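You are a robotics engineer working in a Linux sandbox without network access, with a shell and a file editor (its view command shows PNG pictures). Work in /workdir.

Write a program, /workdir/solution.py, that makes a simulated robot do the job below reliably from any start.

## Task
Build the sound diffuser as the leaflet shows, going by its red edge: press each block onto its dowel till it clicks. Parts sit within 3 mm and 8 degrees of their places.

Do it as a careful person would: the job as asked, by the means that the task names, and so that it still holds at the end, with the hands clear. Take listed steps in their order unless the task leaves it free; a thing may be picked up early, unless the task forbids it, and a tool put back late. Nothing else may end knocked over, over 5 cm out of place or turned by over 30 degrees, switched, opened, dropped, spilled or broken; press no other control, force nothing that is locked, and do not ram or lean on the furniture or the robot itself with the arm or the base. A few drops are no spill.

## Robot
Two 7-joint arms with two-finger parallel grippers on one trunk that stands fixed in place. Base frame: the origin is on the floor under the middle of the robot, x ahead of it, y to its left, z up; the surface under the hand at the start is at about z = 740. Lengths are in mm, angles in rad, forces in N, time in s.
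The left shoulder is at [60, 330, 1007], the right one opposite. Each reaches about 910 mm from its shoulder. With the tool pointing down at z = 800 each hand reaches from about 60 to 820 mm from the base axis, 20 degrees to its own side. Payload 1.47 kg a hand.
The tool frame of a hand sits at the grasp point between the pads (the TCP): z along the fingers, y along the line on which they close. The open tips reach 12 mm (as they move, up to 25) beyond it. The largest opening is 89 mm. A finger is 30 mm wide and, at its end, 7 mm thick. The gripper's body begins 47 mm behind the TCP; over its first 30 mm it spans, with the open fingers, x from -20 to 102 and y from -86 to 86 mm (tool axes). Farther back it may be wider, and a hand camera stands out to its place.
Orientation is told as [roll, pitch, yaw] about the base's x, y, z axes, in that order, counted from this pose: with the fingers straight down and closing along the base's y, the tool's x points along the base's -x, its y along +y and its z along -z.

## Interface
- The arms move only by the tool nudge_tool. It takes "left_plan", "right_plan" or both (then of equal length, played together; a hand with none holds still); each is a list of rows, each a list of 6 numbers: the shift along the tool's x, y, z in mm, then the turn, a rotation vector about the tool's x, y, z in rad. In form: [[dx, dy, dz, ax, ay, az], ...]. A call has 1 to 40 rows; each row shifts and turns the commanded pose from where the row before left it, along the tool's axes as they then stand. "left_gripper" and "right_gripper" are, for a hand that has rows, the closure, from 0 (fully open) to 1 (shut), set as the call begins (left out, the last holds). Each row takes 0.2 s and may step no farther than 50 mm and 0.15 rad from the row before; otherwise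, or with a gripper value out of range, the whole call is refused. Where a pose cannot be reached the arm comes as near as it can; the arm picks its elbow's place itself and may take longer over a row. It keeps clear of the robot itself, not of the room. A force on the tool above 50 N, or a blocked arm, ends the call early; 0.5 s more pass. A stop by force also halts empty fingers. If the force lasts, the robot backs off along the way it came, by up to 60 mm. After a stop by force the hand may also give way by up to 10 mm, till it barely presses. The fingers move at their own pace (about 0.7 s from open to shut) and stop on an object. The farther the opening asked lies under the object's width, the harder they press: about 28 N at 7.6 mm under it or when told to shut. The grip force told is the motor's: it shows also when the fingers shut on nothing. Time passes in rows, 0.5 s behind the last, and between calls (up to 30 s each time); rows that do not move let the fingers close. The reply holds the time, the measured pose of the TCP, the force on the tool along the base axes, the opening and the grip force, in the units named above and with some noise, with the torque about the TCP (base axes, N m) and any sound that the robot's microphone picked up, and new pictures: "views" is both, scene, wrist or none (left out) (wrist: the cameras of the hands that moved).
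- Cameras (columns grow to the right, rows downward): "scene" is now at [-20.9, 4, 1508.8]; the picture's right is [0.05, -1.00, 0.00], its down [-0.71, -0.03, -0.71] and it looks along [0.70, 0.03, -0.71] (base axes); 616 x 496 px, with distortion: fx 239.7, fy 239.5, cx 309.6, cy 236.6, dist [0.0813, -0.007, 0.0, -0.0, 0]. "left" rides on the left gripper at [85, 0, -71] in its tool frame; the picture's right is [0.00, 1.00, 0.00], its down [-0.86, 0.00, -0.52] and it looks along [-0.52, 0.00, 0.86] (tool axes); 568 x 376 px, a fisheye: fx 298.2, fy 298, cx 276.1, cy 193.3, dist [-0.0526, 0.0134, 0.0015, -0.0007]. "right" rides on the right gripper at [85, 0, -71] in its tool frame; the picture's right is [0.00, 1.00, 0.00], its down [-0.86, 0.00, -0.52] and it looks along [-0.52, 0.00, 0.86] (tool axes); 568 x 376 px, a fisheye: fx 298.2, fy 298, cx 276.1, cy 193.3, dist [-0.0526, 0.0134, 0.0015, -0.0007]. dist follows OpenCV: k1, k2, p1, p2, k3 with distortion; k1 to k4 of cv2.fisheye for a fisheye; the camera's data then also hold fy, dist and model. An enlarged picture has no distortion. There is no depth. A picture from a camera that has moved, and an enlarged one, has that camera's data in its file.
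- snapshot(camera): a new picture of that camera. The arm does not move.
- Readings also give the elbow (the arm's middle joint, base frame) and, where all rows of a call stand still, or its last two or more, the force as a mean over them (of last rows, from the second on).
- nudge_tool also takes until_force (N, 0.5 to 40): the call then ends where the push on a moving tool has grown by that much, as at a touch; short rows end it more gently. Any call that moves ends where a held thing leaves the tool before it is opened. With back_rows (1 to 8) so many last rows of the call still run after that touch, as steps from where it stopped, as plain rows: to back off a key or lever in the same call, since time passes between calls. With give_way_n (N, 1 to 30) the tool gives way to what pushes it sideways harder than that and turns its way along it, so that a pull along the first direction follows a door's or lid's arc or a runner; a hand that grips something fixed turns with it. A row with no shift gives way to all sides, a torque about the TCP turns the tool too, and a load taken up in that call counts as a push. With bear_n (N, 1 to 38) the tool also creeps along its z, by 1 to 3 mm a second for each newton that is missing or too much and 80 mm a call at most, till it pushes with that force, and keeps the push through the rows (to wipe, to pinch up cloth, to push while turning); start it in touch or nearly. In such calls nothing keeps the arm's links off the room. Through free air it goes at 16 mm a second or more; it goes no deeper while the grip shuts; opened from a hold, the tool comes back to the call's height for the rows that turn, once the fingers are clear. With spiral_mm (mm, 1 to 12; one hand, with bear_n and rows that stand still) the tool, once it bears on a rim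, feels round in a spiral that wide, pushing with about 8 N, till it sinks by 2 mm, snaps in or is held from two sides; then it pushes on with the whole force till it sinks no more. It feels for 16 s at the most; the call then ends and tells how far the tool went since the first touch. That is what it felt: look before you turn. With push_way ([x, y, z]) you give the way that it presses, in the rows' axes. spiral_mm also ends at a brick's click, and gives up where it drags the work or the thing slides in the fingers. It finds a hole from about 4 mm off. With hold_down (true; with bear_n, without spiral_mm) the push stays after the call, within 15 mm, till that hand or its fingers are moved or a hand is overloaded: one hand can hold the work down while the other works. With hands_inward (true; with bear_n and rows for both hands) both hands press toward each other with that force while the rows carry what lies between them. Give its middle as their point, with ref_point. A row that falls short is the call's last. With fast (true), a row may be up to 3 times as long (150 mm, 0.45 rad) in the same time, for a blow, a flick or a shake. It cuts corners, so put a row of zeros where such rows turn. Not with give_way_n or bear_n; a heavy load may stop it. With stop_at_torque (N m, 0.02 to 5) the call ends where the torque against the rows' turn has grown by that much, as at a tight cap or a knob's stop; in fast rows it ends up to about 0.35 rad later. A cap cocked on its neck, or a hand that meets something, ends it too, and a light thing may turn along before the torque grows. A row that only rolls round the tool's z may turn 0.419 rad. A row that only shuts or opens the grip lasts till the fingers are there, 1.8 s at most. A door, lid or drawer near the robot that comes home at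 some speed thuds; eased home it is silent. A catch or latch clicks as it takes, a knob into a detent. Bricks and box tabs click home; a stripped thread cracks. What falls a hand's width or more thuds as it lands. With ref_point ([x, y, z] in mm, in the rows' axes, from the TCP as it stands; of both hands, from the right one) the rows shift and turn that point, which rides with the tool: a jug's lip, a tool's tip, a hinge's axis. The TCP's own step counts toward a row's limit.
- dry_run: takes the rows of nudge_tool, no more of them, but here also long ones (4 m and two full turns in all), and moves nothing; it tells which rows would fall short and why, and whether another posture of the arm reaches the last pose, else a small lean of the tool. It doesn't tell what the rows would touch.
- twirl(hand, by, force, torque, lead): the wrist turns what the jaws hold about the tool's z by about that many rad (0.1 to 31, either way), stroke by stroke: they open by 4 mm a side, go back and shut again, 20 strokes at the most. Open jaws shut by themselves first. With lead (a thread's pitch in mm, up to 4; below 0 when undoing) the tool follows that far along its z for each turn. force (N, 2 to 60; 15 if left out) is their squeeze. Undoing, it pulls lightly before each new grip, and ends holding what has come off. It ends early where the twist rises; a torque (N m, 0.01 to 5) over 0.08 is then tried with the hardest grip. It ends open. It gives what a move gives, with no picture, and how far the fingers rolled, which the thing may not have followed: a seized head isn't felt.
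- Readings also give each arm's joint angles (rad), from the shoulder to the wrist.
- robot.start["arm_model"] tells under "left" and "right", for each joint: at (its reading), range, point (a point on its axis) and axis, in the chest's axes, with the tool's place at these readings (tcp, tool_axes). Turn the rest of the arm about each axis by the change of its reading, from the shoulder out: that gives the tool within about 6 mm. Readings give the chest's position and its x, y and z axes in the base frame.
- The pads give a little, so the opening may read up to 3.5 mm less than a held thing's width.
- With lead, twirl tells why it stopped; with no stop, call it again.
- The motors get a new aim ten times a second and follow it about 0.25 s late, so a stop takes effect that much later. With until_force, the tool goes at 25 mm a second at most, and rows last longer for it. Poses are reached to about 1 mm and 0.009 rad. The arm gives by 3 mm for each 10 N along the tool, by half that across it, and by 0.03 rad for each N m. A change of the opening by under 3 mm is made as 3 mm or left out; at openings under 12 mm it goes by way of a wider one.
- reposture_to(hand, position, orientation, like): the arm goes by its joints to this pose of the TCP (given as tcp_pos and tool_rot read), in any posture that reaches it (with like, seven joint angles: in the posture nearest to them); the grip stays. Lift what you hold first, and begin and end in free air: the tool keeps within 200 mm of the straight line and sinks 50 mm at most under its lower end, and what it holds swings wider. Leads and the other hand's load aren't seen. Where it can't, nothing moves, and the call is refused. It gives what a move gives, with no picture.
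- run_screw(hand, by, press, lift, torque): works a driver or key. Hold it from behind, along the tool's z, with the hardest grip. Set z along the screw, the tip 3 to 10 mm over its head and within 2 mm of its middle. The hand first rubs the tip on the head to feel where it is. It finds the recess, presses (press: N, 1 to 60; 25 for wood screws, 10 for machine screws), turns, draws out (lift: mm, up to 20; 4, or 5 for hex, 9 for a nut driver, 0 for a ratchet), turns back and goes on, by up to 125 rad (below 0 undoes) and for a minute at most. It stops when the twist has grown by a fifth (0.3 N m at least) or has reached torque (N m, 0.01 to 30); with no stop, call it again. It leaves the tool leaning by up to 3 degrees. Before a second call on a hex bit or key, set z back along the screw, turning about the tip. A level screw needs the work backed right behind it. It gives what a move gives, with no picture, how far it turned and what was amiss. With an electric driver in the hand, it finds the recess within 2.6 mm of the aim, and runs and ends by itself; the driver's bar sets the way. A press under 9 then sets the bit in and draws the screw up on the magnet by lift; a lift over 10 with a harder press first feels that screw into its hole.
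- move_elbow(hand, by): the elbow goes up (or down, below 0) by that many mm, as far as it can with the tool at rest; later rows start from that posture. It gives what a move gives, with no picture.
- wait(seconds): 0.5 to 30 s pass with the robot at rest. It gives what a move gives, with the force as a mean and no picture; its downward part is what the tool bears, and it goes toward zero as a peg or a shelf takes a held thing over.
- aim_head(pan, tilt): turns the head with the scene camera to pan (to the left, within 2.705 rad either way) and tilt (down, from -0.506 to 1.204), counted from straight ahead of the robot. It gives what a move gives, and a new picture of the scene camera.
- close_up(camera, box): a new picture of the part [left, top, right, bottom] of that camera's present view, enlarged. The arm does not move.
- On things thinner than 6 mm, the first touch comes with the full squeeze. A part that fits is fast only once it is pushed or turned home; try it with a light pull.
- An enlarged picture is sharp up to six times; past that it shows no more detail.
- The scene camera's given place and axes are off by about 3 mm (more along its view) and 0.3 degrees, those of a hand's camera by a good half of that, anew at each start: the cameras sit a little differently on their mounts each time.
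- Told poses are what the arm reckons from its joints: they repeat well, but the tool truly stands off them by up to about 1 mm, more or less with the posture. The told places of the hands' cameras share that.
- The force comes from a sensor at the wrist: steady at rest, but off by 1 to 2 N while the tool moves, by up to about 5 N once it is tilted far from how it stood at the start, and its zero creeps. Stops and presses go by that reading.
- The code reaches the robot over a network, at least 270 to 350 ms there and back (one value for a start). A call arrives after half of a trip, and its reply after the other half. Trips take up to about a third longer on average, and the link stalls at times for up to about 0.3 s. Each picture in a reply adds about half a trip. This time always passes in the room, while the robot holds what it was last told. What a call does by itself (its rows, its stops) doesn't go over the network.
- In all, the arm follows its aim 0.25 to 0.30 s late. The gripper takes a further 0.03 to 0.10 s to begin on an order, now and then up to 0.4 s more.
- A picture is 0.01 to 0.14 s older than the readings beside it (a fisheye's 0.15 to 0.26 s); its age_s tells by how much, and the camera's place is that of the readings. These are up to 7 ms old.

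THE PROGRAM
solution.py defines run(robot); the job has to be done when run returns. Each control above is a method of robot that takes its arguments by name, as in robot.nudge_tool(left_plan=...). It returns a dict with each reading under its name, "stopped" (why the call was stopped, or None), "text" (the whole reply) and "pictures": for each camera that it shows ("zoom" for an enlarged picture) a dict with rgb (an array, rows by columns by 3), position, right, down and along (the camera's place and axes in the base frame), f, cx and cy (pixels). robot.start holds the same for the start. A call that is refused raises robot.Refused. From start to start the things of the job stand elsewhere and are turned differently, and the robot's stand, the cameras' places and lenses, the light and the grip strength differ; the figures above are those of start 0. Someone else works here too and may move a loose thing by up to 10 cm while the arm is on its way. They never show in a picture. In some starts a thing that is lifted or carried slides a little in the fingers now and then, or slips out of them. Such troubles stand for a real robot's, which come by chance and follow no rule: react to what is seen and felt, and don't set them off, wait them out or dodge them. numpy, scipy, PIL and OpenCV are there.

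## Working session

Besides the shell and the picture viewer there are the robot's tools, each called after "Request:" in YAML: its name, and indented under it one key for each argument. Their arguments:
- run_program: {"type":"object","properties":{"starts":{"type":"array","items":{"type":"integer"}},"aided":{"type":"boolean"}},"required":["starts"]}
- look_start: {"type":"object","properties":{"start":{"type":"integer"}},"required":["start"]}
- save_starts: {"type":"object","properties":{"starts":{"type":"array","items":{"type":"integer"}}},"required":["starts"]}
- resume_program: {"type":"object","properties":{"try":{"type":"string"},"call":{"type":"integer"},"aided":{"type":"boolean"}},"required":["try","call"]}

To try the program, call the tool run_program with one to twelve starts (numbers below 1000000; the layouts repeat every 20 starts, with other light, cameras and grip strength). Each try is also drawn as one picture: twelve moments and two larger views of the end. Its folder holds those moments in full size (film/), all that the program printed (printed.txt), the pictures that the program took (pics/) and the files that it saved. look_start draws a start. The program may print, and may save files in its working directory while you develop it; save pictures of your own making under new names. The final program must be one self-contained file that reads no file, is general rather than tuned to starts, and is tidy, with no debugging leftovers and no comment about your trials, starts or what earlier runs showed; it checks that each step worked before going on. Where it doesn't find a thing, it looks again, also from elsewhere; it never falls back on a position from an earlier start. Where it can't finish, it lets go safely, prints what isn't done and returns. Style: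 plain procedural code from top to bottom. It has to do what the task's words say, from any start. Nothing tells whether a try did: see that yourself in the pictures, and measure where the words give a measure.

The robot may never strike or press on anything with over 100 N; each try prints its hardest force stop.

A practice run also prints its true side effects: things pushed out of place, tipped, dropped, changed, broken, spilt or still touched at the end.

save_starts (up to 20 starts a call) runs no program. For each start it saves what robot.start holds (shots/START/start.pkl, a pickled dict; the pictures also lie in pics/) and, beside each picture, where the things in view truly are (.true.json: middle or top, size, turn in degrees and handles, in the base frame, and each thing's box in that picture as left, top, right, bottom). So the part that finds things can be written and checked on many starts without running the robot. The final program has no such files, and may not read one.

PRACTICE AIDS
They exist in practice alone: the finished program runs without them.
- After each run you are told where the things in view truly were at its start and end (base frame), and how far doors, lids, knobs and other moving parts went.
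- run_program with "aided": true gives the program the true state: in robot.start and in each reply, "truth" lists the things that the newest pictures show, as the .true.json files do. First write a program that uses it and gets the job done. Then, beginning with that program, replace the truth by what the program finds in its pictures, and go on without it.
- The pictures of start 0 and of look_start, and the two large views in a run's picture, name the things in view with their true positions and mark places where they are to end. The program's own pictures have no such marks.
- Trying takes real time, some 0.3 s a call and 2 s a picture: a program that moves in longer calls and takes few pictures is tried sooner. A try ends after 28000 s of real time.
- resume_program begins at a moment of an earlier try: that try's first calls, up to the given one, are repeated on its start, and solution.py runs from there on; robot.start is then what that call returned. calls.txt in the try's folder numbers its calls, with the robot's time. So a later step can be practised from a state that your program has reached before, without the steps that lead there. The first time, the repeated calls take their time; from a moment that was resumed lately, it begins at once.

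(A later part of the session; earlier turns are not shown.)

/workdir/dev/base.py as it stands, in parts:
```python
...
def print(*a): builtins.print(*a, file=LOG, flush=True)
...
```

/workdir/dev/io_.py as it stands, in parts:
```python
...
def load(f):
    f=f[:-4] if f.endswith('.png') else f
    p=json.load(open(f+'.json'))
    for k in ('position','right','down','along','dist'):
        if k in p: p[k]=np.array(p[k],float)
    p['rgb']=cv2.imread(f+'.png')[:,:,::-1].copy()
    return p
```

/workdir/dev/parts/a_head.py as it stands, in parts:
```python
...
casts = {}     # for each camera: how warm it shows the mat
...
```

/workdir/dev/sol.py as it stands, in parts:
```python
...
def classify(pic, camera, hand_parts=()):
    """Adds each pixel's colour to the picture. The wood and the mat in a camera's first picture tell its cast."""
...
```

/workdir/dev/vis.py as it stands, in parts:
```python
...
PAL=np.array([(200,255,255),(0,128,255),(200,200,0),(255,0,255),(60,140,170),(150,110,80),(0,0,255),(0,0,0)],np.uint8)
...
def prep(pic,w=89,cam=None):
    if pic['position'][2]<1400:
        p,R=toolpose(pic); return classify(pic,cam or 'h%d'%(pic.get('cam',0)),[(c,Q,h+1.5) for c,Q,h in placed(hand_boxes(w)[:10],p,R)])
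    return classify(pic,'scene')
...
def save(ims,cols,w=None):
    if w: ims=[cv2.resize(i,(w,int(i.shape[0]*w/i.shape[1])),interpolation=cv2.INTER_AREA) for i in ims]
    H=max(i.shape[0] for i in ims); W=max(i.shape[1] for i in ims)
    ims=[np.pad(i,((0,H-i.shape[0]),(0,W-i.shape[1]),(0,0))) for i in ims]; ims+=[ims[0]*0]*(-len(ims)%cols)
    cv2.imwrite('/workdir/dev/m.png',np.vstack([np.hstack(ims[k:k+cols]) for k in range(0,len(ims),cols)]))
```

View /workdir/runs/008_start0/film.png

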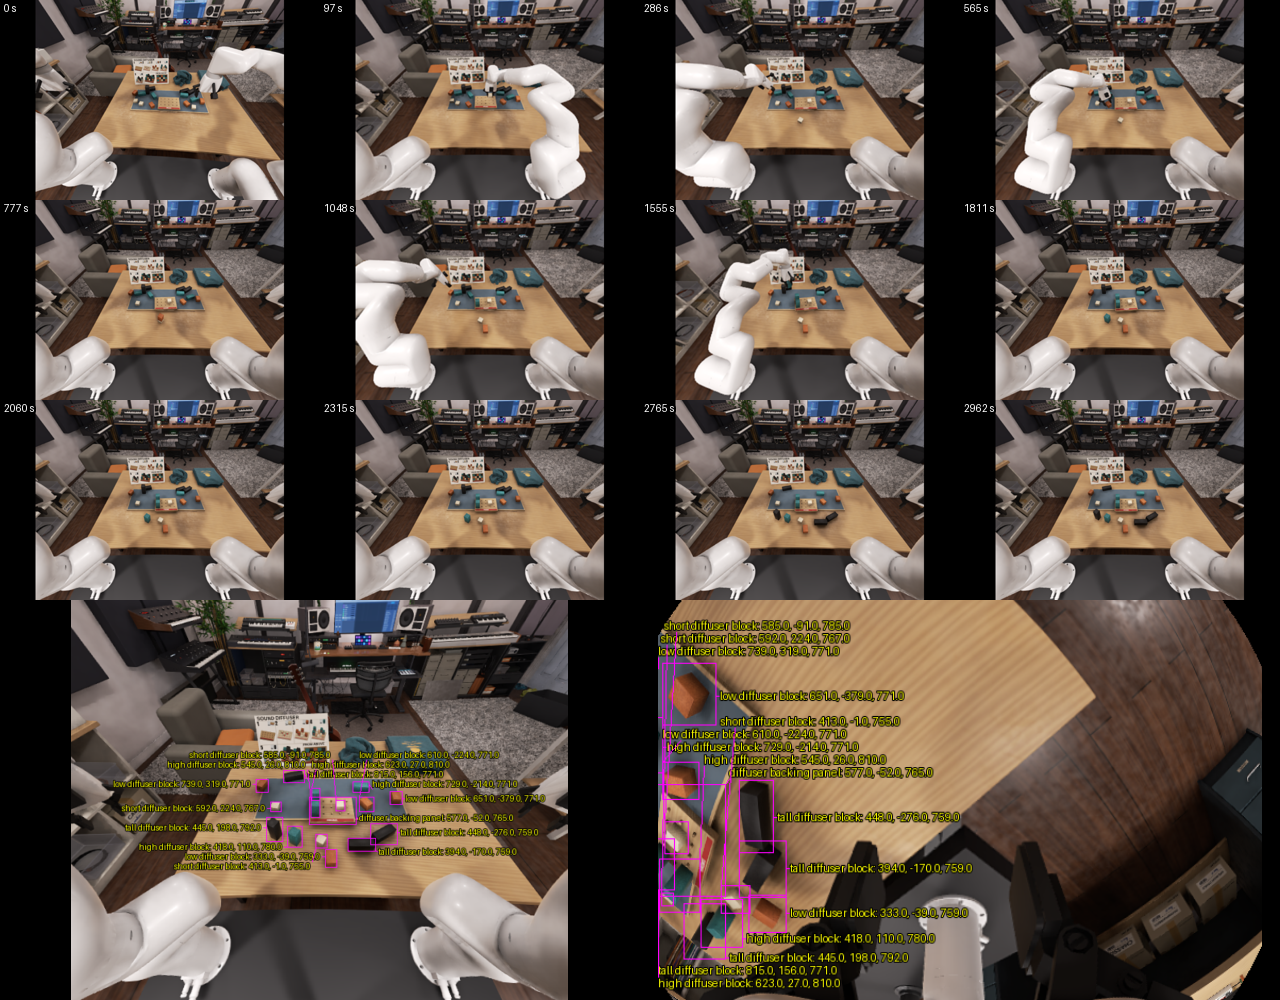

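```bash
cd /workdir/runs/008_start21; grep -v "reply:" log.txt | grep -v "travel" | cut -c1-150 | awk '$1>170' | grep -E "MOVE|TROUBLE|pressed|lowered|set down|hole" | sed -n 1,150p | cut -c1-125
```

```text
185    lowered to 6.1 [30, 0, 30, 0] [0.  0.5 6.1] [0.4 0.9 0.2]
195    pressed 30 -1.031 [ 1.482 -1.338] [-0.8  0.5  0. ] 1
198 MOVE 1 [ 634.4 -398.6  771. ] [ 0.999 -0.048 -0.   ] False lay right 0.219 tilt 0 lean 0 end 0 room 9.0 open 56 None [-0.
200    hole 1 side -0.022 0.004
200 MOVE 1 [ 635.6 -397.2  771. ] [ 1.    -0.025 -0.   ] True stand right 2.16 tilt 20 lean 0 end 70 room 6.8 open 56 None [-
225    set down [-0.1  0.  -4.2]
228 MOVE 1 [414.9   0.  767.5] [0. 0. 1.] False dowel right -0.09 tilt 0 lean 0 end 0 room 9.0 open 56 (2, 2) [0.7, 0.3, 0.0,
234    hole 1 up -0.007 0.014
252    lowered to 1.766 [0, 0, 0, 0] [-0.003  0.221  1.763] [-0.2  0.6 -0.2]
262    pressed 30 -1.041 [1.102 0.452] [0.9 1.  0.1] 1
264 MOVE 1 [673.9 241.2 771. ] [0.882 0.471 0.   ] False lay left 0.784 tilt 0 lean 0 end 0 room 9.0 open 56 None [0.1, 0.7, 
271    hole 1 side 1.43 1.118
271 MOVE 1 [676.6 241.5 771. ] [0.898 0.44  0.   ] True stand left 3.307 tilt 20 lean 0 end 70 room 6.8 open 56 None [0.1, 1.
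300    set down [ 0.171 -0.596 -2.016]
303 MOVE 1 [ 4.152e+02 -6.000e-01  7.675e+02] [0. 0. 1.] False dowel left -0.066 tilt 0 lean 0 end 0 room 9.0 open 56 (1, 0) 
310    hole 1 up -0.022 -0.017
326    lowered to 6.5 [30, 0, 0, 0] [-0.1 -0.   6.6] [ 0.3  0.4 -0.2]
330    pressed 30 -1.236 [-0.42  -1.004] [-0.6  0.2  1.5] 1
333 MOVE 2 [686.1  64.9 792. ] [-0. -0.  1.] False dowel left -0.122 tilt 0 lean 0 end 0 room 9.0 open 56 (0, 0) [0.4, 0.9, 0
336    hole 2 up 0.006 0.016
352    lowered to 1.641 [55, 0, 55, 0] [-0.54   0.606  1.641] [ 0.4  0.1 -0.5]
370    pressed 30 0.549 [ 0.443 -0.602] [-1.3 -1.2  9. ] 0
387    pressed 38 0.349 [ 0.288 -0.149] [ 5.2 -0.7  3.7] 0
389 TROUBLE the left hand was stopped: None
396    set down [ 0.154  0.564 -2.823]
417 MOVE 2 [ 4.159e+02 -5.000e-01  7.800e+02] [-0. -0.  1.] False dowel left 0.317 tilt 0 lean 0 end 0 room 9.0 open 56 (0, 0
431    hole 2 up -0.008 0.022
448    lowered to 1.985 [55, 0, 55, 0] [-0.334  0.262  1.985] [ 0.3  0.  -0.4]
459    pressed 30 1.391 [0.742 1.24 ] [0.3 0.1 2.4] 0
476    pressed 38 0.086 [0.336 0.548] [-1.5  1.4  7.3] 0
484    lowered to 1.0 [55, 0, 55, 0] [-0.29  -0.055  0.997] [-0.2  0.1  0.8]
501    pressed 30 0.783 [-1.181 -0.286] [ 3.7 -0.9  6.9] 0
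518    pressed 38 0.784 [-1.722 -1.329] [ 3.1 -2.2  8.6] 0
520 TROUBLE the left hand was stopped: None
531    set down [ 0.66  -0.48  -3.096]
572 MOVE 2 [418.3  -2.  780. ] [-0. -0.  1.] False dowel left 0.32 tilt 0 lean 0 end 0 room 9.0 open 56 (0, 0) [0.7, 0.3, 0.0
586    hole 2 up 0.003 0.029
603    lowered to 1.897 [55, 0, 55, 0] [-0.53  -0.029  1.897] [ 0.6  0.2 -0.3]
620    pressed 30 0.487 [ 0.338 -0.736] [-0.5  3.4  8.2] 0
637    pressed 38 0.411 [ 0.978 -0.846] [3.8 3.3 6.9] 0
639 TROUBLE the left hand was stopped: None
647    set down [-0.55  -0.066 -2.097]
688 MOVE 2 [417.6  -1.4 780. ] [-0. -0.  1.] False dowel left 0.32 tilt 0 lean 0 end 0 room 9.0 open 56 (0, 0) [0.7, 0.3, 0.0
701    hole 2 up 0.001 0.023
718    lowered to 5.8 [55, 0, 55, 0] [-0.5 -0.1  5.8] [ 0.7  0.4 -0.1]
736    pressed 30 0.892 [-1.813 -0.604] [-2.  -1.6  9.5] 0
753    pressed 38 0.261 [-1.368 -1.472] [ 0.2 -1.   8.4] 0
755 TROUBLE the left hand was stopped: None
765    set down [ 0.286  0.04  -2.663]
805 MOVE 2 [ 4.188e+02 -5.000e-01  7.800e+02] [-0. -0.  1.] False dowel left 0.32 tilt 0 lean 0 end 0 room 9.0 open 56 (0, 0)
819    hole 2 up 0.001 0.019
835    lowered to 1.858 [55, 0, 55, 0] [-0.189  0.117  1.858] [1.1 0.4 0.2]
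852    pressed 30 1.147 [-1.147  0.002] [-0.7  0.   8.7] 0
870    pressed 38 1.235 [-0.33   0.287] [5.4 0.  5.2] 0
871 TROUBLE the left hand was stopped: None
882    set down [ 0.496 -0.351 -3.052]
923 MOVE 2 [418.3  -1.4 780. ] [-0. -0.  1.] False dowel left 0.32 tilt 0 lean 0 end 0 room 9.0 open 56 (0, 0) [0.7, 0.3, 0.0
936    hole 2 up 0.003 0.02
954    lowered to 1.387 [55, 0, 55, 0] [-0.719 -0.191  1.374] [ 1.5  0.6 -0.2]
965    pressed 30 -1.337 [-0.27  -0.127] [1.1 1.1 0.4] 1
968 MOVE 2 [688.9 137.8 792. ] [-0. -0.  1.] False dowel left -0.13 tilt 0 lean 0 end 0 room 9.0 open 56 (2, 0) [0.3, 0.8, 0.
972    hole 2 up -0.041 -0.03
988    lowered to 6.3 [0, 0, 0, 55] [-0.4 -0.   6.3] [0.3 0.6 1.6]
1006    pressed 30 -0.139 [ 0.203 -1.171] [ 2.7 -2.4  9.6] 0
1023    pressed 38 -0.445 [-0.679 -2.378] [ 5.3 -0.8  6.9] 0
1025 TROUBLE the left hand was stopped: None
1036    set down [ 0.323  0.114 -2.785]
1057 MOVE 2 [ 4.177e+02 -3.000e-01  7.800e+02] [-0. -0.  1.] False dowel left 0.33 tilt 0 lean 0 end 0 room 9.0 open 56 (2, 0
1069    hole 2 up -0.01 -0.002
1087    lowered to 2.093 [0, 0, 0, 55] [-0.153  0.127  2.093] [1.4 0.6 0.1]
1105    pressed 30 -0.223 [0.253 0.692] [ 3.6 -0.3  9.3] 0
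1122    pressed 38 -0.422 [-0.964 -1.022] [ 3.7 -1.5  8. ] 0
1124 TROUBLE the left hand was stopped: None
1133    set down [ 0.18  -0.274 -2.735]
1171 MOVE 2 [417.4  -1.7 780. ] [-0.  0.  1.] False dowel left 0.332 tilt 0 lean 0 end 0 room 9.0 open 56 (2, 0) [0.7, 0.3, 0
1184    hole 2 up -0.01 0.003
1203    lowered to 1.836 [0, 0, 0, 55] [-0.213  0.057  1.84 ] [ 0.8  0.5 -0.2]
1221    pressed 30 -0.185 [-0.099  0.237] [ 4.2 -0.4  8. ] 0
1238    pressed 38 -0.073 [-0.385 -0.895] [4.5 7.3 7.2] 0
1239 TROUBLE the left hand was stopped: None
1250    set down [ 0.575 -0.433 -3.267]
1292 MOVE 2 [418.3  -1.3 780. ] [-0. -0.  1.] False dowel left 0.334 tilt 0 lean 0 end 0 room 9.0 open 56 (2, 0) [0.7, 0.3, 0
1305    hole 2 up -0.004 0.019
1325    lowered to 6.0 [0, 0, 0, 55] [-0.1 -0.3  6. ] [ 1.   0.4 -0.3]
1343    pressed 30 0.674 [0.579 0.714] [ 5.5 -0.7  5.8] 0
1360    pressed 38 0.474 [ 0.154 -0.938] [5.6 1.  5. ] 0
1362 TROUBLE the left hand was stopped: None
1371    set down [ 0.827 -0.442 -2.893]
1412 MOVE 2 [ 4.188e+02 -6.000e-01  7.800e+02] [-0. -0.  1.] False dowel left 0.334 tilt 0 lean 0 end 0 room 9.0 open 56 (2, 
1424    hole 2 up -0.005 0.002
1443    lowered to 4.6 [0, 0, 0, 55] [-0.3 -0.6  4.6] [-0.4  0.2  3.2]
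1447    pressed 30 -2.293 [ 0.024 -0.078] [0.9 0.4 1.2] 1
1450 MOVE 2 [ 694.9 -327.8  771. ] [-0.961  0.276 -0.   ] False lay right 1.533 tilt 10 lean 0 end 0 room 7.0 open 56 None [0
1454    hole 2 side 1.221 1.231
1454 MOVE 2 [ 685.2 -240.9  771. ] [-0.917  0.4   -0.   ] False lay right 1.689 tilt 0 lean 0 end 0 room 5.2 open 56 None [0.
1458    hole 2 side 0.025 0.035
1458 MOVE 2 [ 686.5 -239.8  771. ] [-0.918  0.397 -0.   ] True stand right 4.8 tilt 10 lean 0 end 80 room 5.1 open 56 None [0
1494    set down [ 0.597 -0.72  -1.643]
1497 MOVE 2 [ 4.166e+02 -7.000e-01  7.800e+02] [0. 0. 1.] False dowel right -0.241 tilt 0 lean 0 end 0 room 9.0 open 56 (1, 4
1505    hole 2 up -0.012 0.027
1522    lowered to 1.993 [0, 30, 0, 55] [-0.408  0.533  1.994] [ 0.2  0.  -0.4]
1540    pressed 30 0.019 [0.051 0.578] [5.1 3.2 7.1] 0
1557    pressed 38 0.118 [ 1.162 -0.606] [3.  3.9 5.8] 0
1559 TROUBLE the right hand was stopped: None
1570    set down [ 0.064  0.015 -3.157]
1595 MOVE 2 [417.1   1.6 780. ] [-0. -0.  1.] False dowel right 0.261 tilt 0 lean 0 end 0 room 9.0 open 56 (1, 4) [0.7, 0.3, 
1605    hole 2 up -0.006 0.027
1622    lowered to 1.958 [0, 30, 0, 55] [-0.08  -0.314  1.959] [ 0.3 -1.3  0.2]
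1639    pressed 30 0.58 [ 1.69  -0.792] [5.3 2.4 6.4] 0
1656    pressed 38 0.467 [ 2.505 -2.47 ] [ 2.9 -0.3  7.7] 0
1658 TROUBLE the right hand was stopped: None
1668    set down [ 0.861  0.416 -2.544]
1713 MOVE 2 [418.3   1.2 780. ] [-0. -0.  1.] False dowel right 0.264 tilt 0 lean 0 end 0 room 9.0 open 56 (1, 4) [0.7, 0.3, 
1723    hole 2 up -0.009 0.026
1740    lowered to 1.812 [0, 30, 0, 55] [-0.117 -0.479  1.813] [ 0.3  0.5 -0.3]
1758    pressed 30 1.203 [-0.327  0.997] [ 1.3 -3.5  8.8] 0
1775    pressed 38 1.409 [ 0.296 -0.061] [-4.2  0.7  9.3] 0
1777 TROUBLE the right hand was stopped: None
1786    set down [ 0.123  0.289 -2.543]
1830 MOVE 2 [418.3   1.1 780. ] [-0. -0.  1.] False dowel right 0.264 tilt 0 lean 0 end 0 room 9.0 open 56 (1, 4) [0.7, 0.3, 
1840    hole 2 up -0.011 0.024
1859    lowered to 1.608 [0, 30, 0, 55] [0.349 0.099 1.609] [-0.1  0.3 -0.3]
1876    pressed 30 0.415 [-0.216  0.859] [3.4 3.8 6.1] 0
1893    pressed 38 0.115 [1.043 0.033] [0.7 2.5 7.3] 0
1895 TROUBLE the right hand was stopped: None
1906    set down [ 0.308 -0.2   -2.749]
1951 MOVE 2 [418.8   1.4 780. ] [-0. -0.  1.] False dowel right 0.266 tilt 0 lean 0 end 0 room 9.0 open 56 (1, 4) [0.7, 0.3, 
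1964    hole 2 up -0.008 0.027
1981    lowered to 1.837 [0, 30, 0, 55] [ 0.252 -0.222  1.838] [ 0.3 -0.1 -0.3]
1991    pressed 30 -0.866 [ 1.715 -0.866] [-0.3  0.2 -0.4] 1
1993 MOVE 2 [ 695.  -328.1  771. ] [-0.961  0.276 -0.   ] False lay right 1.034 tilt 10 lean 0 end 0 room 7.0 open 56 None [0
1999    hole 2 side 0.566 0.548
1999 MOVE 2 [ 694.1 -329.8  771. ] [ 0.957 -0.29   0.   ] True lay right 1.136 tilt 10 lean 0 end 0 room 7.0 open 56 None [0.
2023    set down [ 0.112  0.208 -2.715]
2026 MOVE 2 [4.168e+02 2.000e-01 7.590e+02] [ 0.866 -0.5    0.   ] True lay right 0.83 tilt 0 lean 0 end 0 room 9.0 open 56 N
2046    set down [-0.231  0.088 -2.348]
2048 MOVE 2 [3.564e+02 1.000e-01 7.590e+02] [1. 0. 0.] True stand right 2.316 tilt 20 lean 0 end 70 room 6.8 open 56 None [0.
2072    set down [ 0.376 -0.317 -1.39 ]
2075 MOVE 2 [ 4.17e+02 -3.00e-01  7.80e+02] [0. 0. 1.] False dowel right -0.221 tilt 0 lean 0 end 0 room 9.0 open 56 (2, 3) [
2081    hole 2 up -0.019 0.024
2098    lowered to 2.333 [0, 55, 0, 30] [0.295 0.088 2.333] [-0.1  0.2 -0.2]
2116    pressed 30 0.732 [ 2.366 -0.597] [-2.8  1.1  9.1] 0
2133    pressed 38 0.459 [ 2.403 -0.619] [4.1 3.8 5.1] 0
2135 TROUBLE the right hand was stopped: None
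2145    set down [-0.063 -0.093 -3.861]
2170 MOVE 2 [418.1   1.  780. ] [-0. -0.  1.] False dowel right 0.283 tilt 0 lean 0 end 0 room 9.0 open 56 (2, 3) [0.7, 0.3, 
2181    hole 2 up -0.005 0.029
2199    lowered to 2.524 [0, 55, 0, 30] [0.044 0.042 2.526] [-0.2  0.2 -0.4]
2216    pressed 30 1.236 [-0.098  0.822] [3.1 2.9 5.8] 0
2228    pressed 38 -3.939 [1.496 3.326] [-2.2 -0.1  1. ] 1
```

```bash
cd /workdir/runs/008_start21; grep -n -E "spiral" calls.txt | cut -c1-160 | sed -n 1,12p; sed -n 1,3p calls.txt | cut -c1-200; grep "reply:" log.txt | awk '$1==370' | cut -c1-700
```

```text
1 4.0 s reposture_to
2 7.8 s reposture_to
3 9.3 s aim_head
370      reply: None ['the left tool went since the first touch: [-1.4, 0.8, -0.8]']
```

```bash
cd /workdir/runs/008_start21; awk '$2>340 && $2<392' calls.txt; awk '$2>1515 && $2<1545' calls.txt; cat ../../dev/build.sh; grep -c . calls.txt; ls pics | sed -n 1,6p
```

```text
177 340.1 s nudge_tool
178 342.1 s nudge_tool
179 343.7 s nudge_tool
180 344.1 s snapshot
181 345.5 s reposture_to
182 347.2 s reposture_to
183 347.5 s snapshot
184 348.8 s nudge_tool
185 352.5 s nudge_tool
186 370.0 s nudge_tool
187 387.1 s nudge_tool
188 388.7 s nudge_tool
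189 389.9 s nudge_tool
190 391.8 s reposture_to
673 1516.8 s reposture_to
674 1517.2 s snapshot
675 1518.5 s nudge_tool
676 1522.1 s nudge_tool
677 1539.8 s nudge_tool
#!/bin/bash
# usage: build.sh [final]
cd /workdir/dev
cat parts/*.py > sol.py
if [ "$1" = final ]; then grep -v '# dbg$' sol.py > ../solution.py; else cp sol.py ../solution.py; fi
python -m py_compile ../solution.py
1190
000_left.json
000_left.png
000_right.json
000_right.png
000_scene.json
000_scene.png
```

```bash
cd /workdir; cat > solution.py <<'EOF'
import numpy as np
def run(robot):
    r = robot.start
    p0 = np.array(r["left_tcp_pos"])
    print(p0, r["left_tool_rot"], r["left_ft_force"])
    Z=[0.0]*6
    for i in range(9):
        r = robot.nudge_tool(left_plan=[[0,0,1.5,0,0,0],Z,Z])
        print(1.5*(i+1), (np.array(r["left_tcp_pos"])-p0).round(1), r["left_ft_force"], r["left_moment"], r.get("heard"), r["stopped"], r["left_gripper_width"])
        if r["stopped"]: break
    r = robot.nudge_tool(left_plan=[[0,0,-11,0,0,0],Z,Z])
    print((np.array(r["left_tcp_pos"])-p0).round(1), r["left_ft_force"])
EOF
```

```text
(no output)
```

Request:
resume_program:
  try: "008_start21"
  call: 185

```text
start 21: the program ran to its end; ended at 368 s after 10 calls; force stops 0; side effects: w block0 is still touched; picture: runs/009_start21/film.png
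truly, at the start (base frame, mm): diffuser backing panel middle [617.0, -94.0, 765.0], turned -91.0 degrees; tall diffuser block middle [816.0, 76.0, 771.0], turned -1.0 degrees; tall diffuser block middle [738.0, -178.0, 771.0], turned -94.0 degrees; tall diffuser block middle [813.0, 162.0, 771.0], turned -6.0 degrees; tall diffuser block middle [756.0, -328.0, 804.0], turned -91.0 degrees; high diffuser block middle [686.0, 65.0, 792.0], turned -91.0 degrees; high diffuser block middle [687.0, -239.0, 771.0], turned 155.0 degrees; high diffuser block middle [687.0, 137.0, 792.0], turned -91.0 degrees; high diffuser block middle [693.0, -329.0, 771.0], turned -15.0 degrees; low diffuser block middle [636.0, -398.0, 771.0], turned -1.0 degrees; low diffuser block middle [673.0, 241.0, 771.0], turned 26.0 degrees; low diffuser block middle [611.0, 66.0, 779.0], turned -91.0 degrees; low diffuser block middle [607.0, -254.0, 779.0], turned -91.0 degrees; short diffuser block middle [573.0, 159.0, 767.0], turned 127.0 degrees; short diffuser block middle [600.0, -339.0, 767.0], turned -124.0 degrees; short diffuser block middle [570.0, 252.0, 767.0], turned 43.0 degrees
truly, at the end (base frame, mm): diffuser backing panel middle [602.0, -99.0, 765.0], turned -90.0 degrees; tall diffuser block middle [816.0, 76.0, 771.0], turned -1.0 degrees; tall diffuser block middle [739.0, -178.0, 771.0], turned -91.0 degrees; tall diffuser block middle [813.0, 162.0, 771.0], turned -6.0 degrees; tall diffuser block middle [757.0, -328.0, 804.0], turned -91.0 degrees; high diffuser block middle [572.0, -21.0, 810.0], turned -90.0 degrees; high diffuser block middle [687.0, -239.0, 771.0], turned 155.0 degrees; high diffuser block middle [688.0, 137.0, 792.0], turned -91.0 degrees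; high diffuser block middle [693.0, -329.0, 771.0], turned -14.0 degrees; low diffuser block middle [649.0, -99.0, 798.0], turned 90.0 degrees; low diffuser block middle [611.0, -21.0, 798.0], turned -90.0 degrees; low diffuser block middle [572.0, -60.0, 798.0], turned -91.0 degrees; low diffuser block middle [571.0, -177.0, 798.0], turned -90.0 degrees; short diffuser block middle [611.0, -60.0, 785.0], turned 179.0 degrees; short diffuser block middle [610.0, -138.0, 785.0], turned -90.0 degrees; short diffuser block middle [571.0, -99.0, 785.0], turned 90.0 degrees
[571.6 -19.1 855.8] [0.0, -0.005, 3.142] [0.4, 0.1, -0.5]
1.5 [ 0.3 -0.3 -0.2] [0.0, 0.1, 1.4] [-0.01, 0.08, 0.02] None None 38.0
3.0 [ 0.4 -0.4 -0.3] [0.4, 0.5, 3.2] [0.08, -0.02, 0.01] None None 38.0
4.5 [ 0.7 -0.8 -0.5] [-0.2, 1.0, 4.8] [0.12, 0.02, 0.01] None None 38.0
6.0 [ 0.8 -1.3 -0.7] [-3.2, 1.5, 9.5] [0.13, 0.35, 0.01] None None 38.0
7.5 [ 0.9 -1.2 -0.7] [-2.0, 1.1, 9.3] [0.1, 0.24, 0.02] None None 38.0
9.0 [ 1.1 -1.3 -0.9] [-3.7, 1.8, 13.2] [0.14, 0.35, 0.02] None None 38.0
10.5 [ 1.2 -1.2 -0.9] [-2.5, 1.9, 13.1] [0.13, 0.25, 0.02] None None 38.0
12.0 [ 1.6 -1.5 -1.1] [-3.4, 2.3, 15.9] [0.19, 0.31, 0.02] None None 38.0
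13.5 [ 0.7 -1.4 -2.1] [-6.3, 3.7, 17.5] [0.19, 0.16, 0.05] snap None 38.0
[ 0.5 -1.4 -2.1] [0.9, -2.5, -1.7]
```

```bash
cd /workdir; cat > solution.py <<'EOF'
import numpy as np
def show(tag, r, p0):
    print(tag, round(r["time"],1), (np.array(r["left_tcp_pos"])-p0).round(1), r["left_ft_force"], r.get("heard"), "|", r["stopped"], [l for l in r["text"].split("\n") if not l.startswith(("left","right","time","chest","head","stopped","heard"))])
def run(robot):
    r = robot.start
    p0 = np.array(r["left_tcp_pos"])
    Z=[0.0]*6
    show("start", r, p0)
    show("until", robot.nudge_tool(left_plan=[[0,0,8,0,0,0]]*4, until_force=24), p0)
    show("still", robot.nudge_tool(left_plan=[Z,Z,Z]), p0)
    show("until", robot.nudge_tool(left_plan=[[0,0,40,0,0,0]], until_force=30), p0)
    show("still", robot.nudge_tool(left_plan=[Z,Z,Z]), p0)
    show("bear", robot.nudge_tool(left_plan=[Z]*6, bear_n=30, give_way_n=2), p0)
    show("still", robot.nudge_tool(left_plan=[Z,Z,Z]), p0)
    show("until", robot.nudge_tool(left_plan=[[0,0,5,0,0,0]], until_force=1), p0)
    show("still", robot.nudge_tool(left_plan=[Z,Z,Z]), p0)
    show("open", robot.nudge_tool(left_plan=[Z,Z,Z], left_gripper=0.4), p0)
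    show("up", robot.nudge_tool(left_plan=[[0,0,-40,0,0,0],Z,Z]), p0)
EOF
```

```text
(no output)
```

Request:
resume_program:
  try: "008_start21"
  call: 185

```text
start 21: the program ran to its end; ended at 369 s after 10 calls; force stops 0; side effects: none; picture: runs/010_start21/film.png
truly, at the start (base frame, mm): diffuser backing panel middle [617.0, -94.0, 765.0], turned -91.0 degrees; tall diffuser block middle [816.0, 76.0, 771.0], turned -1.0 degrees; tall diffuser block middle [738.0, -178.0, 771.0], turned -94.0 degrees; tall diffuser block middle [813.0, 162.0, 771.0], turned -6.0 degrees; tall diffuser block middle [756.0, -328.0, 804.0], turned -91.0 degrees; high diffuser block middle [686.0, 65.0, 792.0], turned -91.0 degrees; high diffuser block middle [687.0, -239.0, 771.0], turned 155.0 degrees; high diffuser block middle [687.0, 137.0, 792.0], turned -91.0 degrees; high diffuser block middle [693.0, -329.0, 771.0], turned -15.0 degrees; low diffuser block middle [636.0, -398.0, 771.0], turned -1.0 degrees; low diffuser block middle [673.0, 241.0, 771.0], turned 26.0 degrees; low diffuser block middle [611.0, 66.0, 779.0], turned -91.0 degrees; low diffuser block middle [607.0, -254.0, 779.0], turned -91.0 degrees; short diffuser block middle [573.0, 159.0, 767.0], turned 127.0 degrees; short diffuser block middle [600.0, -339.0, 767.0], turned -124.0 degrees; short diffuser block middle [570.0, 252.0, 767.0], turned 43.0 degrees
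truly, at the end (base frame, mm): diffuser backing panel middle [601.0, -98.0, 765.0], turned -90.0 degrees; tall diffuser block middle [816.0, 76.0, 771.0], turned -1.0 degrees; tall diffuser block middle [739.0, -178.0, 771.0], turned -98.0 degrees; tall diffuser block middle [813.0, 162.0, 771.0], turned -7.0 degrees; tall diffuser block middle [757.0, -328.0, 804.0], turned -91.0 degrees; high diffuser block middle [571.0, -21.0, 811.0], turned -90.0 degrees; high diffuser block middle [687.0, -239.0, 771.0], turned 157.0 degrees; high diffuser block middle [688.0, 137.0, 792.0], turned -91.0 degrees; high diffuser block middle [693.0, -329.0, 771.0], turned -17.0 degrees; low diffuser block middle [649.0, -98.0, 798.0], turned 90.0 degrees; low diffuser block middle [610.0, -20.0, 798.0], turned -90.0 degrees; low diffuser block middle [571.0, -59.0, 798.0], turned -91.0 degrees; low diffuser block middle [571.0, -176.0, 798.0], turned -90.0 degrees; short diffuser block middle [610.0, -59.0, 785.0], turned 179.0 degrees; short diffuser block middle [610.0, -137.0, 785.0], turned -90.0 degrees; short diffuser block middle [571.0, -98.0, 785.0], turned 90.0 degrees
start 352.5 [0. 0. 0.] [0.4, 0.1, -0.5] None | None []
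until 354.3 [ 0.4 -1.3 -2.3] [-1.9, 1.1, 0.6] snap | stopped in row 3 (left hand): the force on the tool changed by as much as was asked; the commanded pose now lies on the row's line, as far along as the tool got []
still 355.8 [ 0.5 -1.2 -2.3] [0.5, -2.3, -2.9] None | None []
until 358.1 [ 2.4 -0.9 -6.5] [0.6, 0.0, 1.4] pop | stopped in row 1 (left hand): the force on the tool changed by as much as was asked; the commanded pose now lies on the row's line, as far along as the tool got []
still 359.5 [ 2.  -0.9 -6.5] [3.8, -0.7, 0.6] None | None []
bear 361.6 [ 2.2 -0.7 -6.8] [-1.4, 2.0, 27.1] None | None []
still 363.0 [ 2.2 -0.7 -6.8] [-1.4, 2.0, 27.1] None | None []
until 364.3 [ 2.3 -0.9 -5.6] [0.0, 0.8, 3.2] None | stopped in row 1 (left hand): the force on the tool changed by as much as was asked; the commanded pose now lies on the row's line, as far along as the tool got []
still 365.9 [ 2.3 -1.  -5.6] [-0.2, 0.3, 3.1] None | None []
open 367.5 [ 2.8 -0.8 -7. ] [0.1, 0.2, 0.1] None | None []
up 369.0 [ 2.5  0.2 33.3] [0.4, 0.3, 0.3] None | None []
```

```bash
cd /workdir/dev; cat io_.py vis.py; ls ../runs/008_start0/pics | grep png | sed -n 22,45p | tr '\n' ' '; cat ../runs/008_start0/pics/030_*.json | tr -d ' \n' | cut -c1-600
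```

```text
import json,cv2,numpy as np
def load(f):
    f=f[:-4] if f.endswith('.png') else f
    p=json.load(open(f+'.json'))
    for k in ('position','right','down','along','dist'):
        if k in p: p[k]=np.array(p[k],float)
    p['rgb']=cv2.imread(f+'.png')[:,:,::-1].copy()
    return p
import numpy as np,cv2
import sol
from sol import *
PAL=np.array([(200,255,255),(0,128,255),(200,200,0),(255,0,255),(60,140,170),(150,110,80),(0,0,255),(0,0,0)],np.uint8)
def toolpose(pic):
    y=pic['right']; x=-0.857*pic['down']-0.516*pic['along']; x=unit(x); z=np.cross(x,y)
    R=Rotation.from_matrix(np.c_[x,y,z]).as_matrix(); return pic['position']-R@[85,0,-71],R
def prep(pic,w=89,cam=None):
    if pic['position'][2]<1400:
        p,R=toolpose(pic); return classify(pic,cam or 'h%d'%(pic.get('cam',0)),[(c,Q,h+1.5) for c,Q,h in placed(hand_boxes(w)[:10],p,R)])
    return classify(pic,'scene')
def draw(pic,boxes,s=1,im=None,col=(0,255,0),others=()):
    if im is None: im=cv2.resize(np.ascontiguousarray(pic['rgb'][:,:,::-1]),None,fx=s,fy=s,interpolation=cv2.INTER_CUBIC)
    for p,R,h in boxes:
        pts,al,a,b=edge_points(h,2.5); P=p+pts@R.T; v=pic['position']-P
        k=((a@R.T*v).sum(1)>0)|((b@R.T*v).sum(1)>0)
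        k&=~screened(pic['position'],P,[o for o in boxes if o[0] is not p])
        for u in (project(pic,P[k])+.5)*s-.5:
            if np.abs(u).max()<5000: cv2.circle(im,(int(round(u[0])),int(round(u[1]))),0,col,-1)
    return im
def save(ims,cols,w=None):
    if w: ims=[cv2.resize(i,(w,int(i.shape[0]*w/i.shape[1])),interpolation=cv2.INTER_AREA) for i in ims]
    H=max(i.shape[0] for i in ims); W=max(i.shape[1] for i in ims)
    ims=[np.pad(i,((0,H-i.shape[0]),(0,W-i.shape[1]),(0,0))) for i in ims]; ims+=[ims[0]*0]*(-len(ims)%cols)
    cv2.imwrite('/workdir/dev/m.png',np.vstack([np.hstack(ims[k:k+cols]) for k in range(0,len(ims),cols)]))
048_right.png 051_scene.png 052_zoom.png 053_zoom.png 054_zoom.png 058_right.png 059_zoom.png 064_right.png 067_right.png 079_left.png 080_zoom.png 085_left.png 088_left.png 098_left.png 1006_left.png 1008_left.png 1010_left.png 1012_left.png 1014_left.png 1018_right.png 1020_right.png 1022_right.png 1024_right.png 1026_right.png {"position":[590.3,-200.5,917.1],"right":[0.9821,-0.1883,0.0014],"down":[-0.1615,-0.8387,0.5202],"along":[-0.0967,-0.5111,-0.8541],"f":1750.9,"cx":299.7,"cy":258.3,"age_s":0.215}
```

```bash
cd /workdir/dev; cat > rp.py <<'EOF'
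"""replay helpers: pictures of a run by time"""
import glob,os,re
from io_ import load
from vis import *
def pics_between(run,t0,t1):
    T={int(l.split()[0]):float(l.split()[1]) for l in open(f'../runs/{run}/calls.txt')}; T[0]=0
    out=[]
    for f in glob.glob(f'../runs/{run}/pics/*.png'):
        n,c=os.path.basename(f)[:-4].split('_'); n=int(n)
        if t0<=T.get(n,-1)<=t1: out.append((n,T[n],c,f))
    return sorted(out)
def get(item,w=89):
    n,t,c,f=item; p=load(f)
    if c=='zoom':
        cam='scene' if p['position'][2]>1400 else get.last
        return classify(p,cam)
    if c!='scene': get.last=c
    return prep(p,w,c)
def init(run):
    casts.clear()
    seen=set()
    for it in pics_between(run,5,40):
        c=it[2]
        if c=='zoom': c='scene'
        elif c=='scene': continue
        if c not in seen: seen.add(c); get(it)
EOF
cat > t1.py <<'EOF'
from rp import *
run='008_start0'; init(run); print(casts)
its=pics_between(run,219,257); print([(i[0],i[2]) for i in its])
P=[get(i,52) for i in its if i[2]!='scene']
sel=[P[2],P[3],P[7],P[-1]]
save([np.hstack([p['rgb'][:,:,::-1],PAL[p['colours']]]) for p in sel],1,1000)
EOF
rm -f m.png; python t1.py
```

```text
{'scene': np.float64(-0.23999999999999977), 'left': np.float64(-0.1599999999999997), 'right': np.float64(-0.19999999999999973)}
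[(105, 'left'), (107, 'left'), (111, 'right'), (113, 'right'), (115, 'scene'), (116, 'zoom'), (117, 'zoom'), (118, 'zoom')]Traceback (most recent call last):
  File "/workdir/dev/t1.py", line 5, in <module>
    sel=[P[2],P[3],P[7],P[-1]]
                   ~^^^
IndexError: list index out of range
```

```bash
cd /workdir/runs/008_start0; awk '$2>200 && $2<258' calls.txt | tr '\n' ';'; echo; ls pics | grep png | sort -n | awk -F_ '$1>=96 && $1<140' | tr '\n' ' '
```

```text
90 201.1 s reposture_to;91 201.5 s snapshot;92 203.8 s reposture_to;93 205.1 s aim_head;94 205.7 s close_up;95 206.2 s close_up;96 206.8 s close_up;97 215.6 s reposture_to;98 217.6 s reposture_to;99 219.8 s nudge_tool;100 221.3 s nudge_tool;101 223.9 s reposture_to;102 224.3 s snapshot;103 226.2 s reposture_to;104 226.5 s snapshot;105 229.4 s reposture_to;106 229.8 s snapshot;107 231.9 s reposture_to;108 232.2 s snapshot;109 235.6 s reposture_to;110 235.9 s snapshot;111 238.3 s reposture_to;112 240.7 s reposture_to;113 241.0 s snapshot;114 242.9 s reposture_to;115 243.3 s snapshot;116 245.8 s reposture_to;117 246.1 s snapshot;118 248.1 s reposture_to;119 248.6 s snapshot;120 251.2 s reposture_to;121 251.5 s snapshot;122 254.6 s reposture_to;123 256.0 s aim_head;124 256.5 s close_up;125 257.1 s close_up;126 257.7 s close_up;
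098_left.png 105_left.png 107_left.png 111_right.png 113_right.png 115_scene.png 116_zoom.png 117_zoom.png 118_zoom.png 128_left.png 130_left.png 133_left.png 135_left.png 137_left.png 
```

```bash
cd /workdir/dev; python - <<'EOF'
import re
s=open('rp.py').read()
a=s.index("def pics_between"); b=s.index("def get(")
s=s[:a]+'''def pics_between(run,t0,t1):
    T=[float(l.split()[1]) for l in open(f'../runs/{run}/calls.txt') if l.split()[3] in('snapshot','aim_head','close_up')]
    F=sorted((int(os.path.basename(f).split('_')[0]),os.path.basename(f)[:-4].split('_')[1],f) for f in glob.glob(f'../runs/{run}/pics/*.png'))
    F=[f for f in F if f[0]>0]
    assert len(F)==len(T),(len(F),len(T))
    return [(n,t,c,f) for (n,c,f),t in zip(F,T) if t0<=t<=t1]
'''+s[b:]
open('rp.py','w').write(s)
EOF
cat > t1.py <<'EOF'
from rp import *
run='008_start0'; init(run); print(casts)
its=pics_between(run,219,258); print([(i[0],i[2]) for i in its])
P=[get(i,52) for i in its if i[2]!='scene']
sel=[P[1],P[2],P[7],P[-1]]
save([np.hstack([p['rgb'][:,:,::-1],PAL[p['colours']]]) for p in sel],1,1000)
EOF
rm -f m.png; python t1.py
```

```text
{'scene': np.float64(-0.23999999999999977), 'left': np.float64(-0.1599999999999997), 'right': np.float64(-0.19999999999999973)}
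[(128, 'left'), (130, 'left'), (133, 'left'), (135, 'left'), (137, 'left'), (140, 'right'), (143, 'right'), (145, 'right'), (147, 'right'), (149, 'right'), (151, 'scene'), (152, 'zoom'), (153, 'zoom'), (154, 'zoom')]
```

View /workdir/dev/m.png

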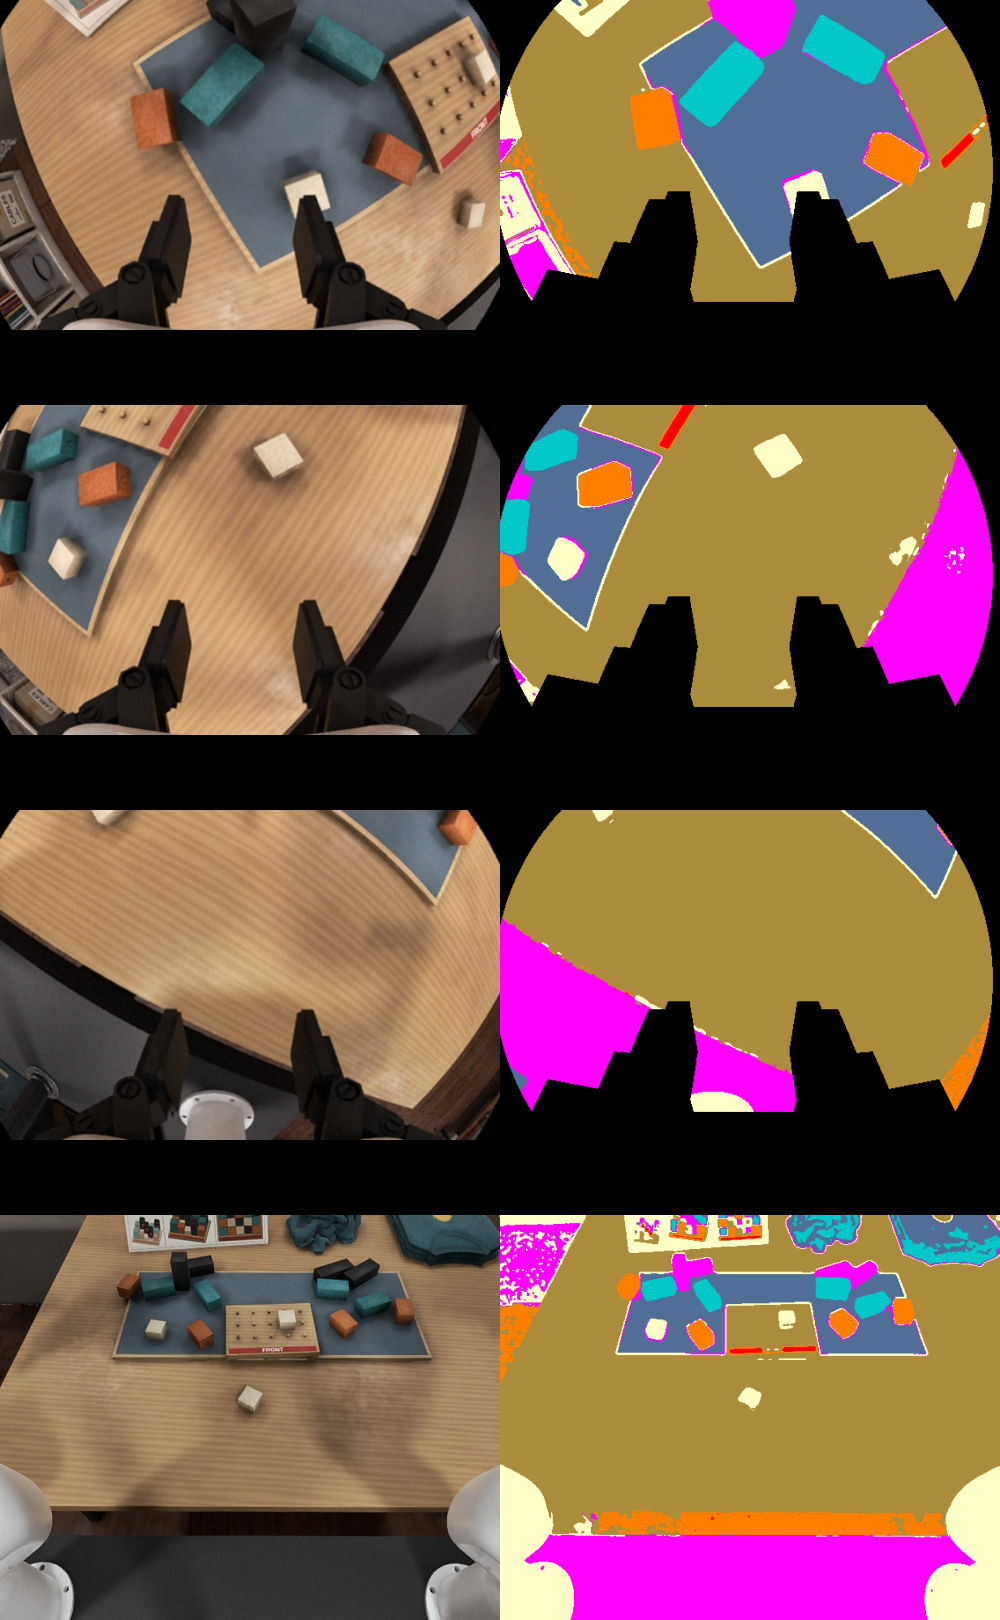

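```bash
cd /workdir; cat > solution.py <<'EOF'
import numpy as np
def show(tag, r, p0):
    print(tag, round(r["time"],1), (np.array(r["left_tcp_pos"])-p0).round(1), r["left_tool_rot"][:2], r["left_ft_force"], r["left_moment"], r.get("heard"), "|", (r["stopped"] or "")[:20])
def run(robot):
    r = robot.start
    p0 = np.array(r["left_tcp_pos"])
    Z=[0.0]*6
    show("until+give", robot.nudge_tool(left_plan=[[0,0,2,0,0,0]]*16, until_force=24, give_way_n=2), p0)
    show("still", robot.nudge_tool(left_plan=[Z,Z,Z]), p0)
    for i in range(8):
        r=robot.nudge_tool(left_plan=[[0,0,-2,0,0,0],Z,Z]); show("pull", r, p0)
        if r.get("heard"): break
    show("until+give", robot.nudge_tool(left_plan=[[0,0,2,0,0,0]]*25, until_force=24, give_way_n=2), p0)
    show("still", robot.nudge_tool(left_plan=[Z,Z,Z]), p0)
    show("open", robot.nudge_tool(left_plan=[Z,Z,Z], left_gripper=0.4), p0)
    show("up", robot.nudge_tool(left_plan=[[0,0,-30,0,0,0],Z,Z]), p0)
    show("shut", robot.nudge_tool(left_plan=[Z,Z,Z], left_gripper=0.95), p0)
    show("top", robot.nudge_tool(left_plan=[[0,0,2,0,0,0]]*30, until_force=32), p0)
    show("up", robot.nudge_tool(left_plan=[[0,0,-30,0,0,0],Z,Z]), p0)
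EOF
```

```text
(no output)
```

Request:
resume_program:
  try: "008_start21"
  call: 185

```text
start 21: the program ran to its end; ended at 386 s after 17 calls; force stops 0; side effects: none; picture: runs/011_start21/film.png
truly, at the start (base frame, mm): diffuser backing panel middle [617.0, -94.0, 765.0], turned -91.0 degrees; tall diffuser block middle [816.0, 76.0, 771.0], turned -1.0 degrees; tall diffuser block middle [738.0, -178.0, 771.0], turned -94.0 degrees; tall diffuser block middle [813.0, 162.0, 771.0], turned -6.0 degrees; tall diffuser block middle [756.0, -328.0, 804.0], turned -91.0 degrees; high diffuser block middle [686.0, 65.0, 792.0], turned -91.0 degrees; high diffuser block middle [687.0, -239.0, 771.0], turned 155.0 degrees; high diffuser block middle [687.0, 137.0, 792.0], turned -91.0 degrees; high diffuser block middle [693.0, -329.0, 771.0], turned -15.0 degrees; low diffuser block middle [636.0, -398.0, 771.0], turned -1.0 degrees; low diffuser block middle [673.0, 241.0, 771.0], turned 26.0 degrees; low diffuser block middle [611.0, 66.0, 779.0], turned -91.0 degrees; low diffuser block middle [607.0, -254.0, 779.0], turned -91.0 degrees; short diffuser block middle [573.0, 159.0, 767.0], turned 127.0 degrees; short diffuser block middle [600.0, -339.0, 767.0], turned -124.0 degrees; short diffuser block middle [570.0, 252.0, 767.0], turned 43.0 degrees
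truly, at the end (base frame, mm): diffuser backing panel middle [602.0, -98.0, 765.0], turned -90.0 degrees; tall diffuser block middle [816.0, 76.0, 771.0], turned -1.0 degrees; tall diffuser block middle [739.0, -178.0, 771.0], turned -98.0 degrees; tall diffuser block middle [813.0, 162.0, 771.0], turned -7.0 degrees; tall diffuser block middle [757.0, -328.0, 804.0], turned -91.0 degrees; high diffuser block middle [572.0, -20.0, 810.0], turned -90.0 degrees; high diffuser block middle [687.0, -239.0, 771.0], turned 157.0 degrees; high diffuser block middle [688.0, 137.0, 792.0], turned -91.0 degrees; high diffuser block middle [693.0, -329.0, 771.0], turned -16.0 degrees; low diffuser block middle [649.0, -99.0, 798.0], turned 90.0 degrees; low diffuser block middle [611.0, -20.0, 798.0], turned -90.0 degrees; low diffuser block middle [571.0, -59.0, 798.0], turned -91.0 degrees; low diffuser block middle [571.0, -176.0, 798.0], turned -90.0 degrees; short diffuser block middle [610.0, -59.0, 785.0], turned 179.0 degrees; short diffuser block middle [610.0, -137.0, 785.0], turned -90.0 degrees; short diffuser block middle [571.0, -98.0, 785.0], turned 90.0 degrees
until+give 355.7 [ 0.1 -1.2 -2.2] [0.004, -0.001] [-0.8, 0.6, 1.4] [-0.05, -0.03, 0.01] snap | stopped in row 12 (l
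still 357.2 [ 0.1 -1.2 -2.2] [0.004, -0.001] [0.1, 0.6, -0.7] [-0.03, 0.0, 0.03] None | 
pull 358.8 [ 0.  -1.3 -2.1] [0.004, -0.001] [0.9, -0.6, -4.4] [-0.04, -0.06, 0.02] None | 
pull 360.2 [ 0.1 -1.3 -0.8] [-0.003, -0.005] [0.8, -0.8, -5.6] [0.17, 0.06, 0.0] None | 
pull 361.7 [ 0.5 -1.1  1.5] [-0.011, -0.012] [0.2, 0.9, -5.8] [0.34, 0.15, 0.05] None | 
pull 363.1 [ 0.1 -0.8  3. ] [-0.012, -0.014] [0.3, -0.1, -6.4] [0.38, 0.17, -0.02] None | 
pull 364.7 [ 0.6 -0.6  5.1] [-0.014, -0.014] [0.3, 0.1, -6.6] [0.45, 0.21, 0.01] None | 
pull 366.2 [ 0.7 -1.3  6.6] [-0.016, -0.016] [0.5, 0.2, -6.6] [0.44, 0.24, 0.01] None | 
pull 367.7 [ 0.6 -0.8  9.4] [-0.014, -0.016] [0.4, 0.2, -6.8] [0.45, 0.22, 0.02] None | 
pull 369.2 [ 0.3 -1.5 10.8] [-0.014, -0.016] [0.4, 0.2, -6.7] [0.45, 0.22, 0.01] None | 
until+give 374.2 [-0.4 -0.1 -2.9] [0.029, 0.03] [-0.2, 1.2, -2.1] [0.05, 0.06, 0.04] None | stopped in row 21 (l
still 375.6 [-0.4 -0.1 -2.9] [0.029, 0.03] [0.1, 0.1, -0.4] [0.01, 0.02, 0.02] None | 
open 377.3 [-0.3 -0.1 -2.9] [0.029, 0.03] [0.6, 0.2, 0.1] [-0.03, 0.08, 0.01] None | 
up 378.8 [-1.1  0.5 27.4] [0.03, 0.031] [0.7, 0.3, 0.2] [-0.04, 0.09, 0.01] None | 
shut 380.7 [-1.1  0.6 27.1] [0.029, 0.03] [0.6, 0.3, 0.2] [-0.04, 0.08, 0.01] None | 
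top 384.6 [-0.1 -0.3 19.5] [0.024, 0.023] [0.0, 0.7, 1.1] [-0.02, 0.02, 0.02] None | stopped in row 15 (l
up 386.1 [-1.1  1.5 48.9] [0.028, 0.026] [0.4, 0.0, 0.3] [0.01, 0.04, 0.02] None |
```

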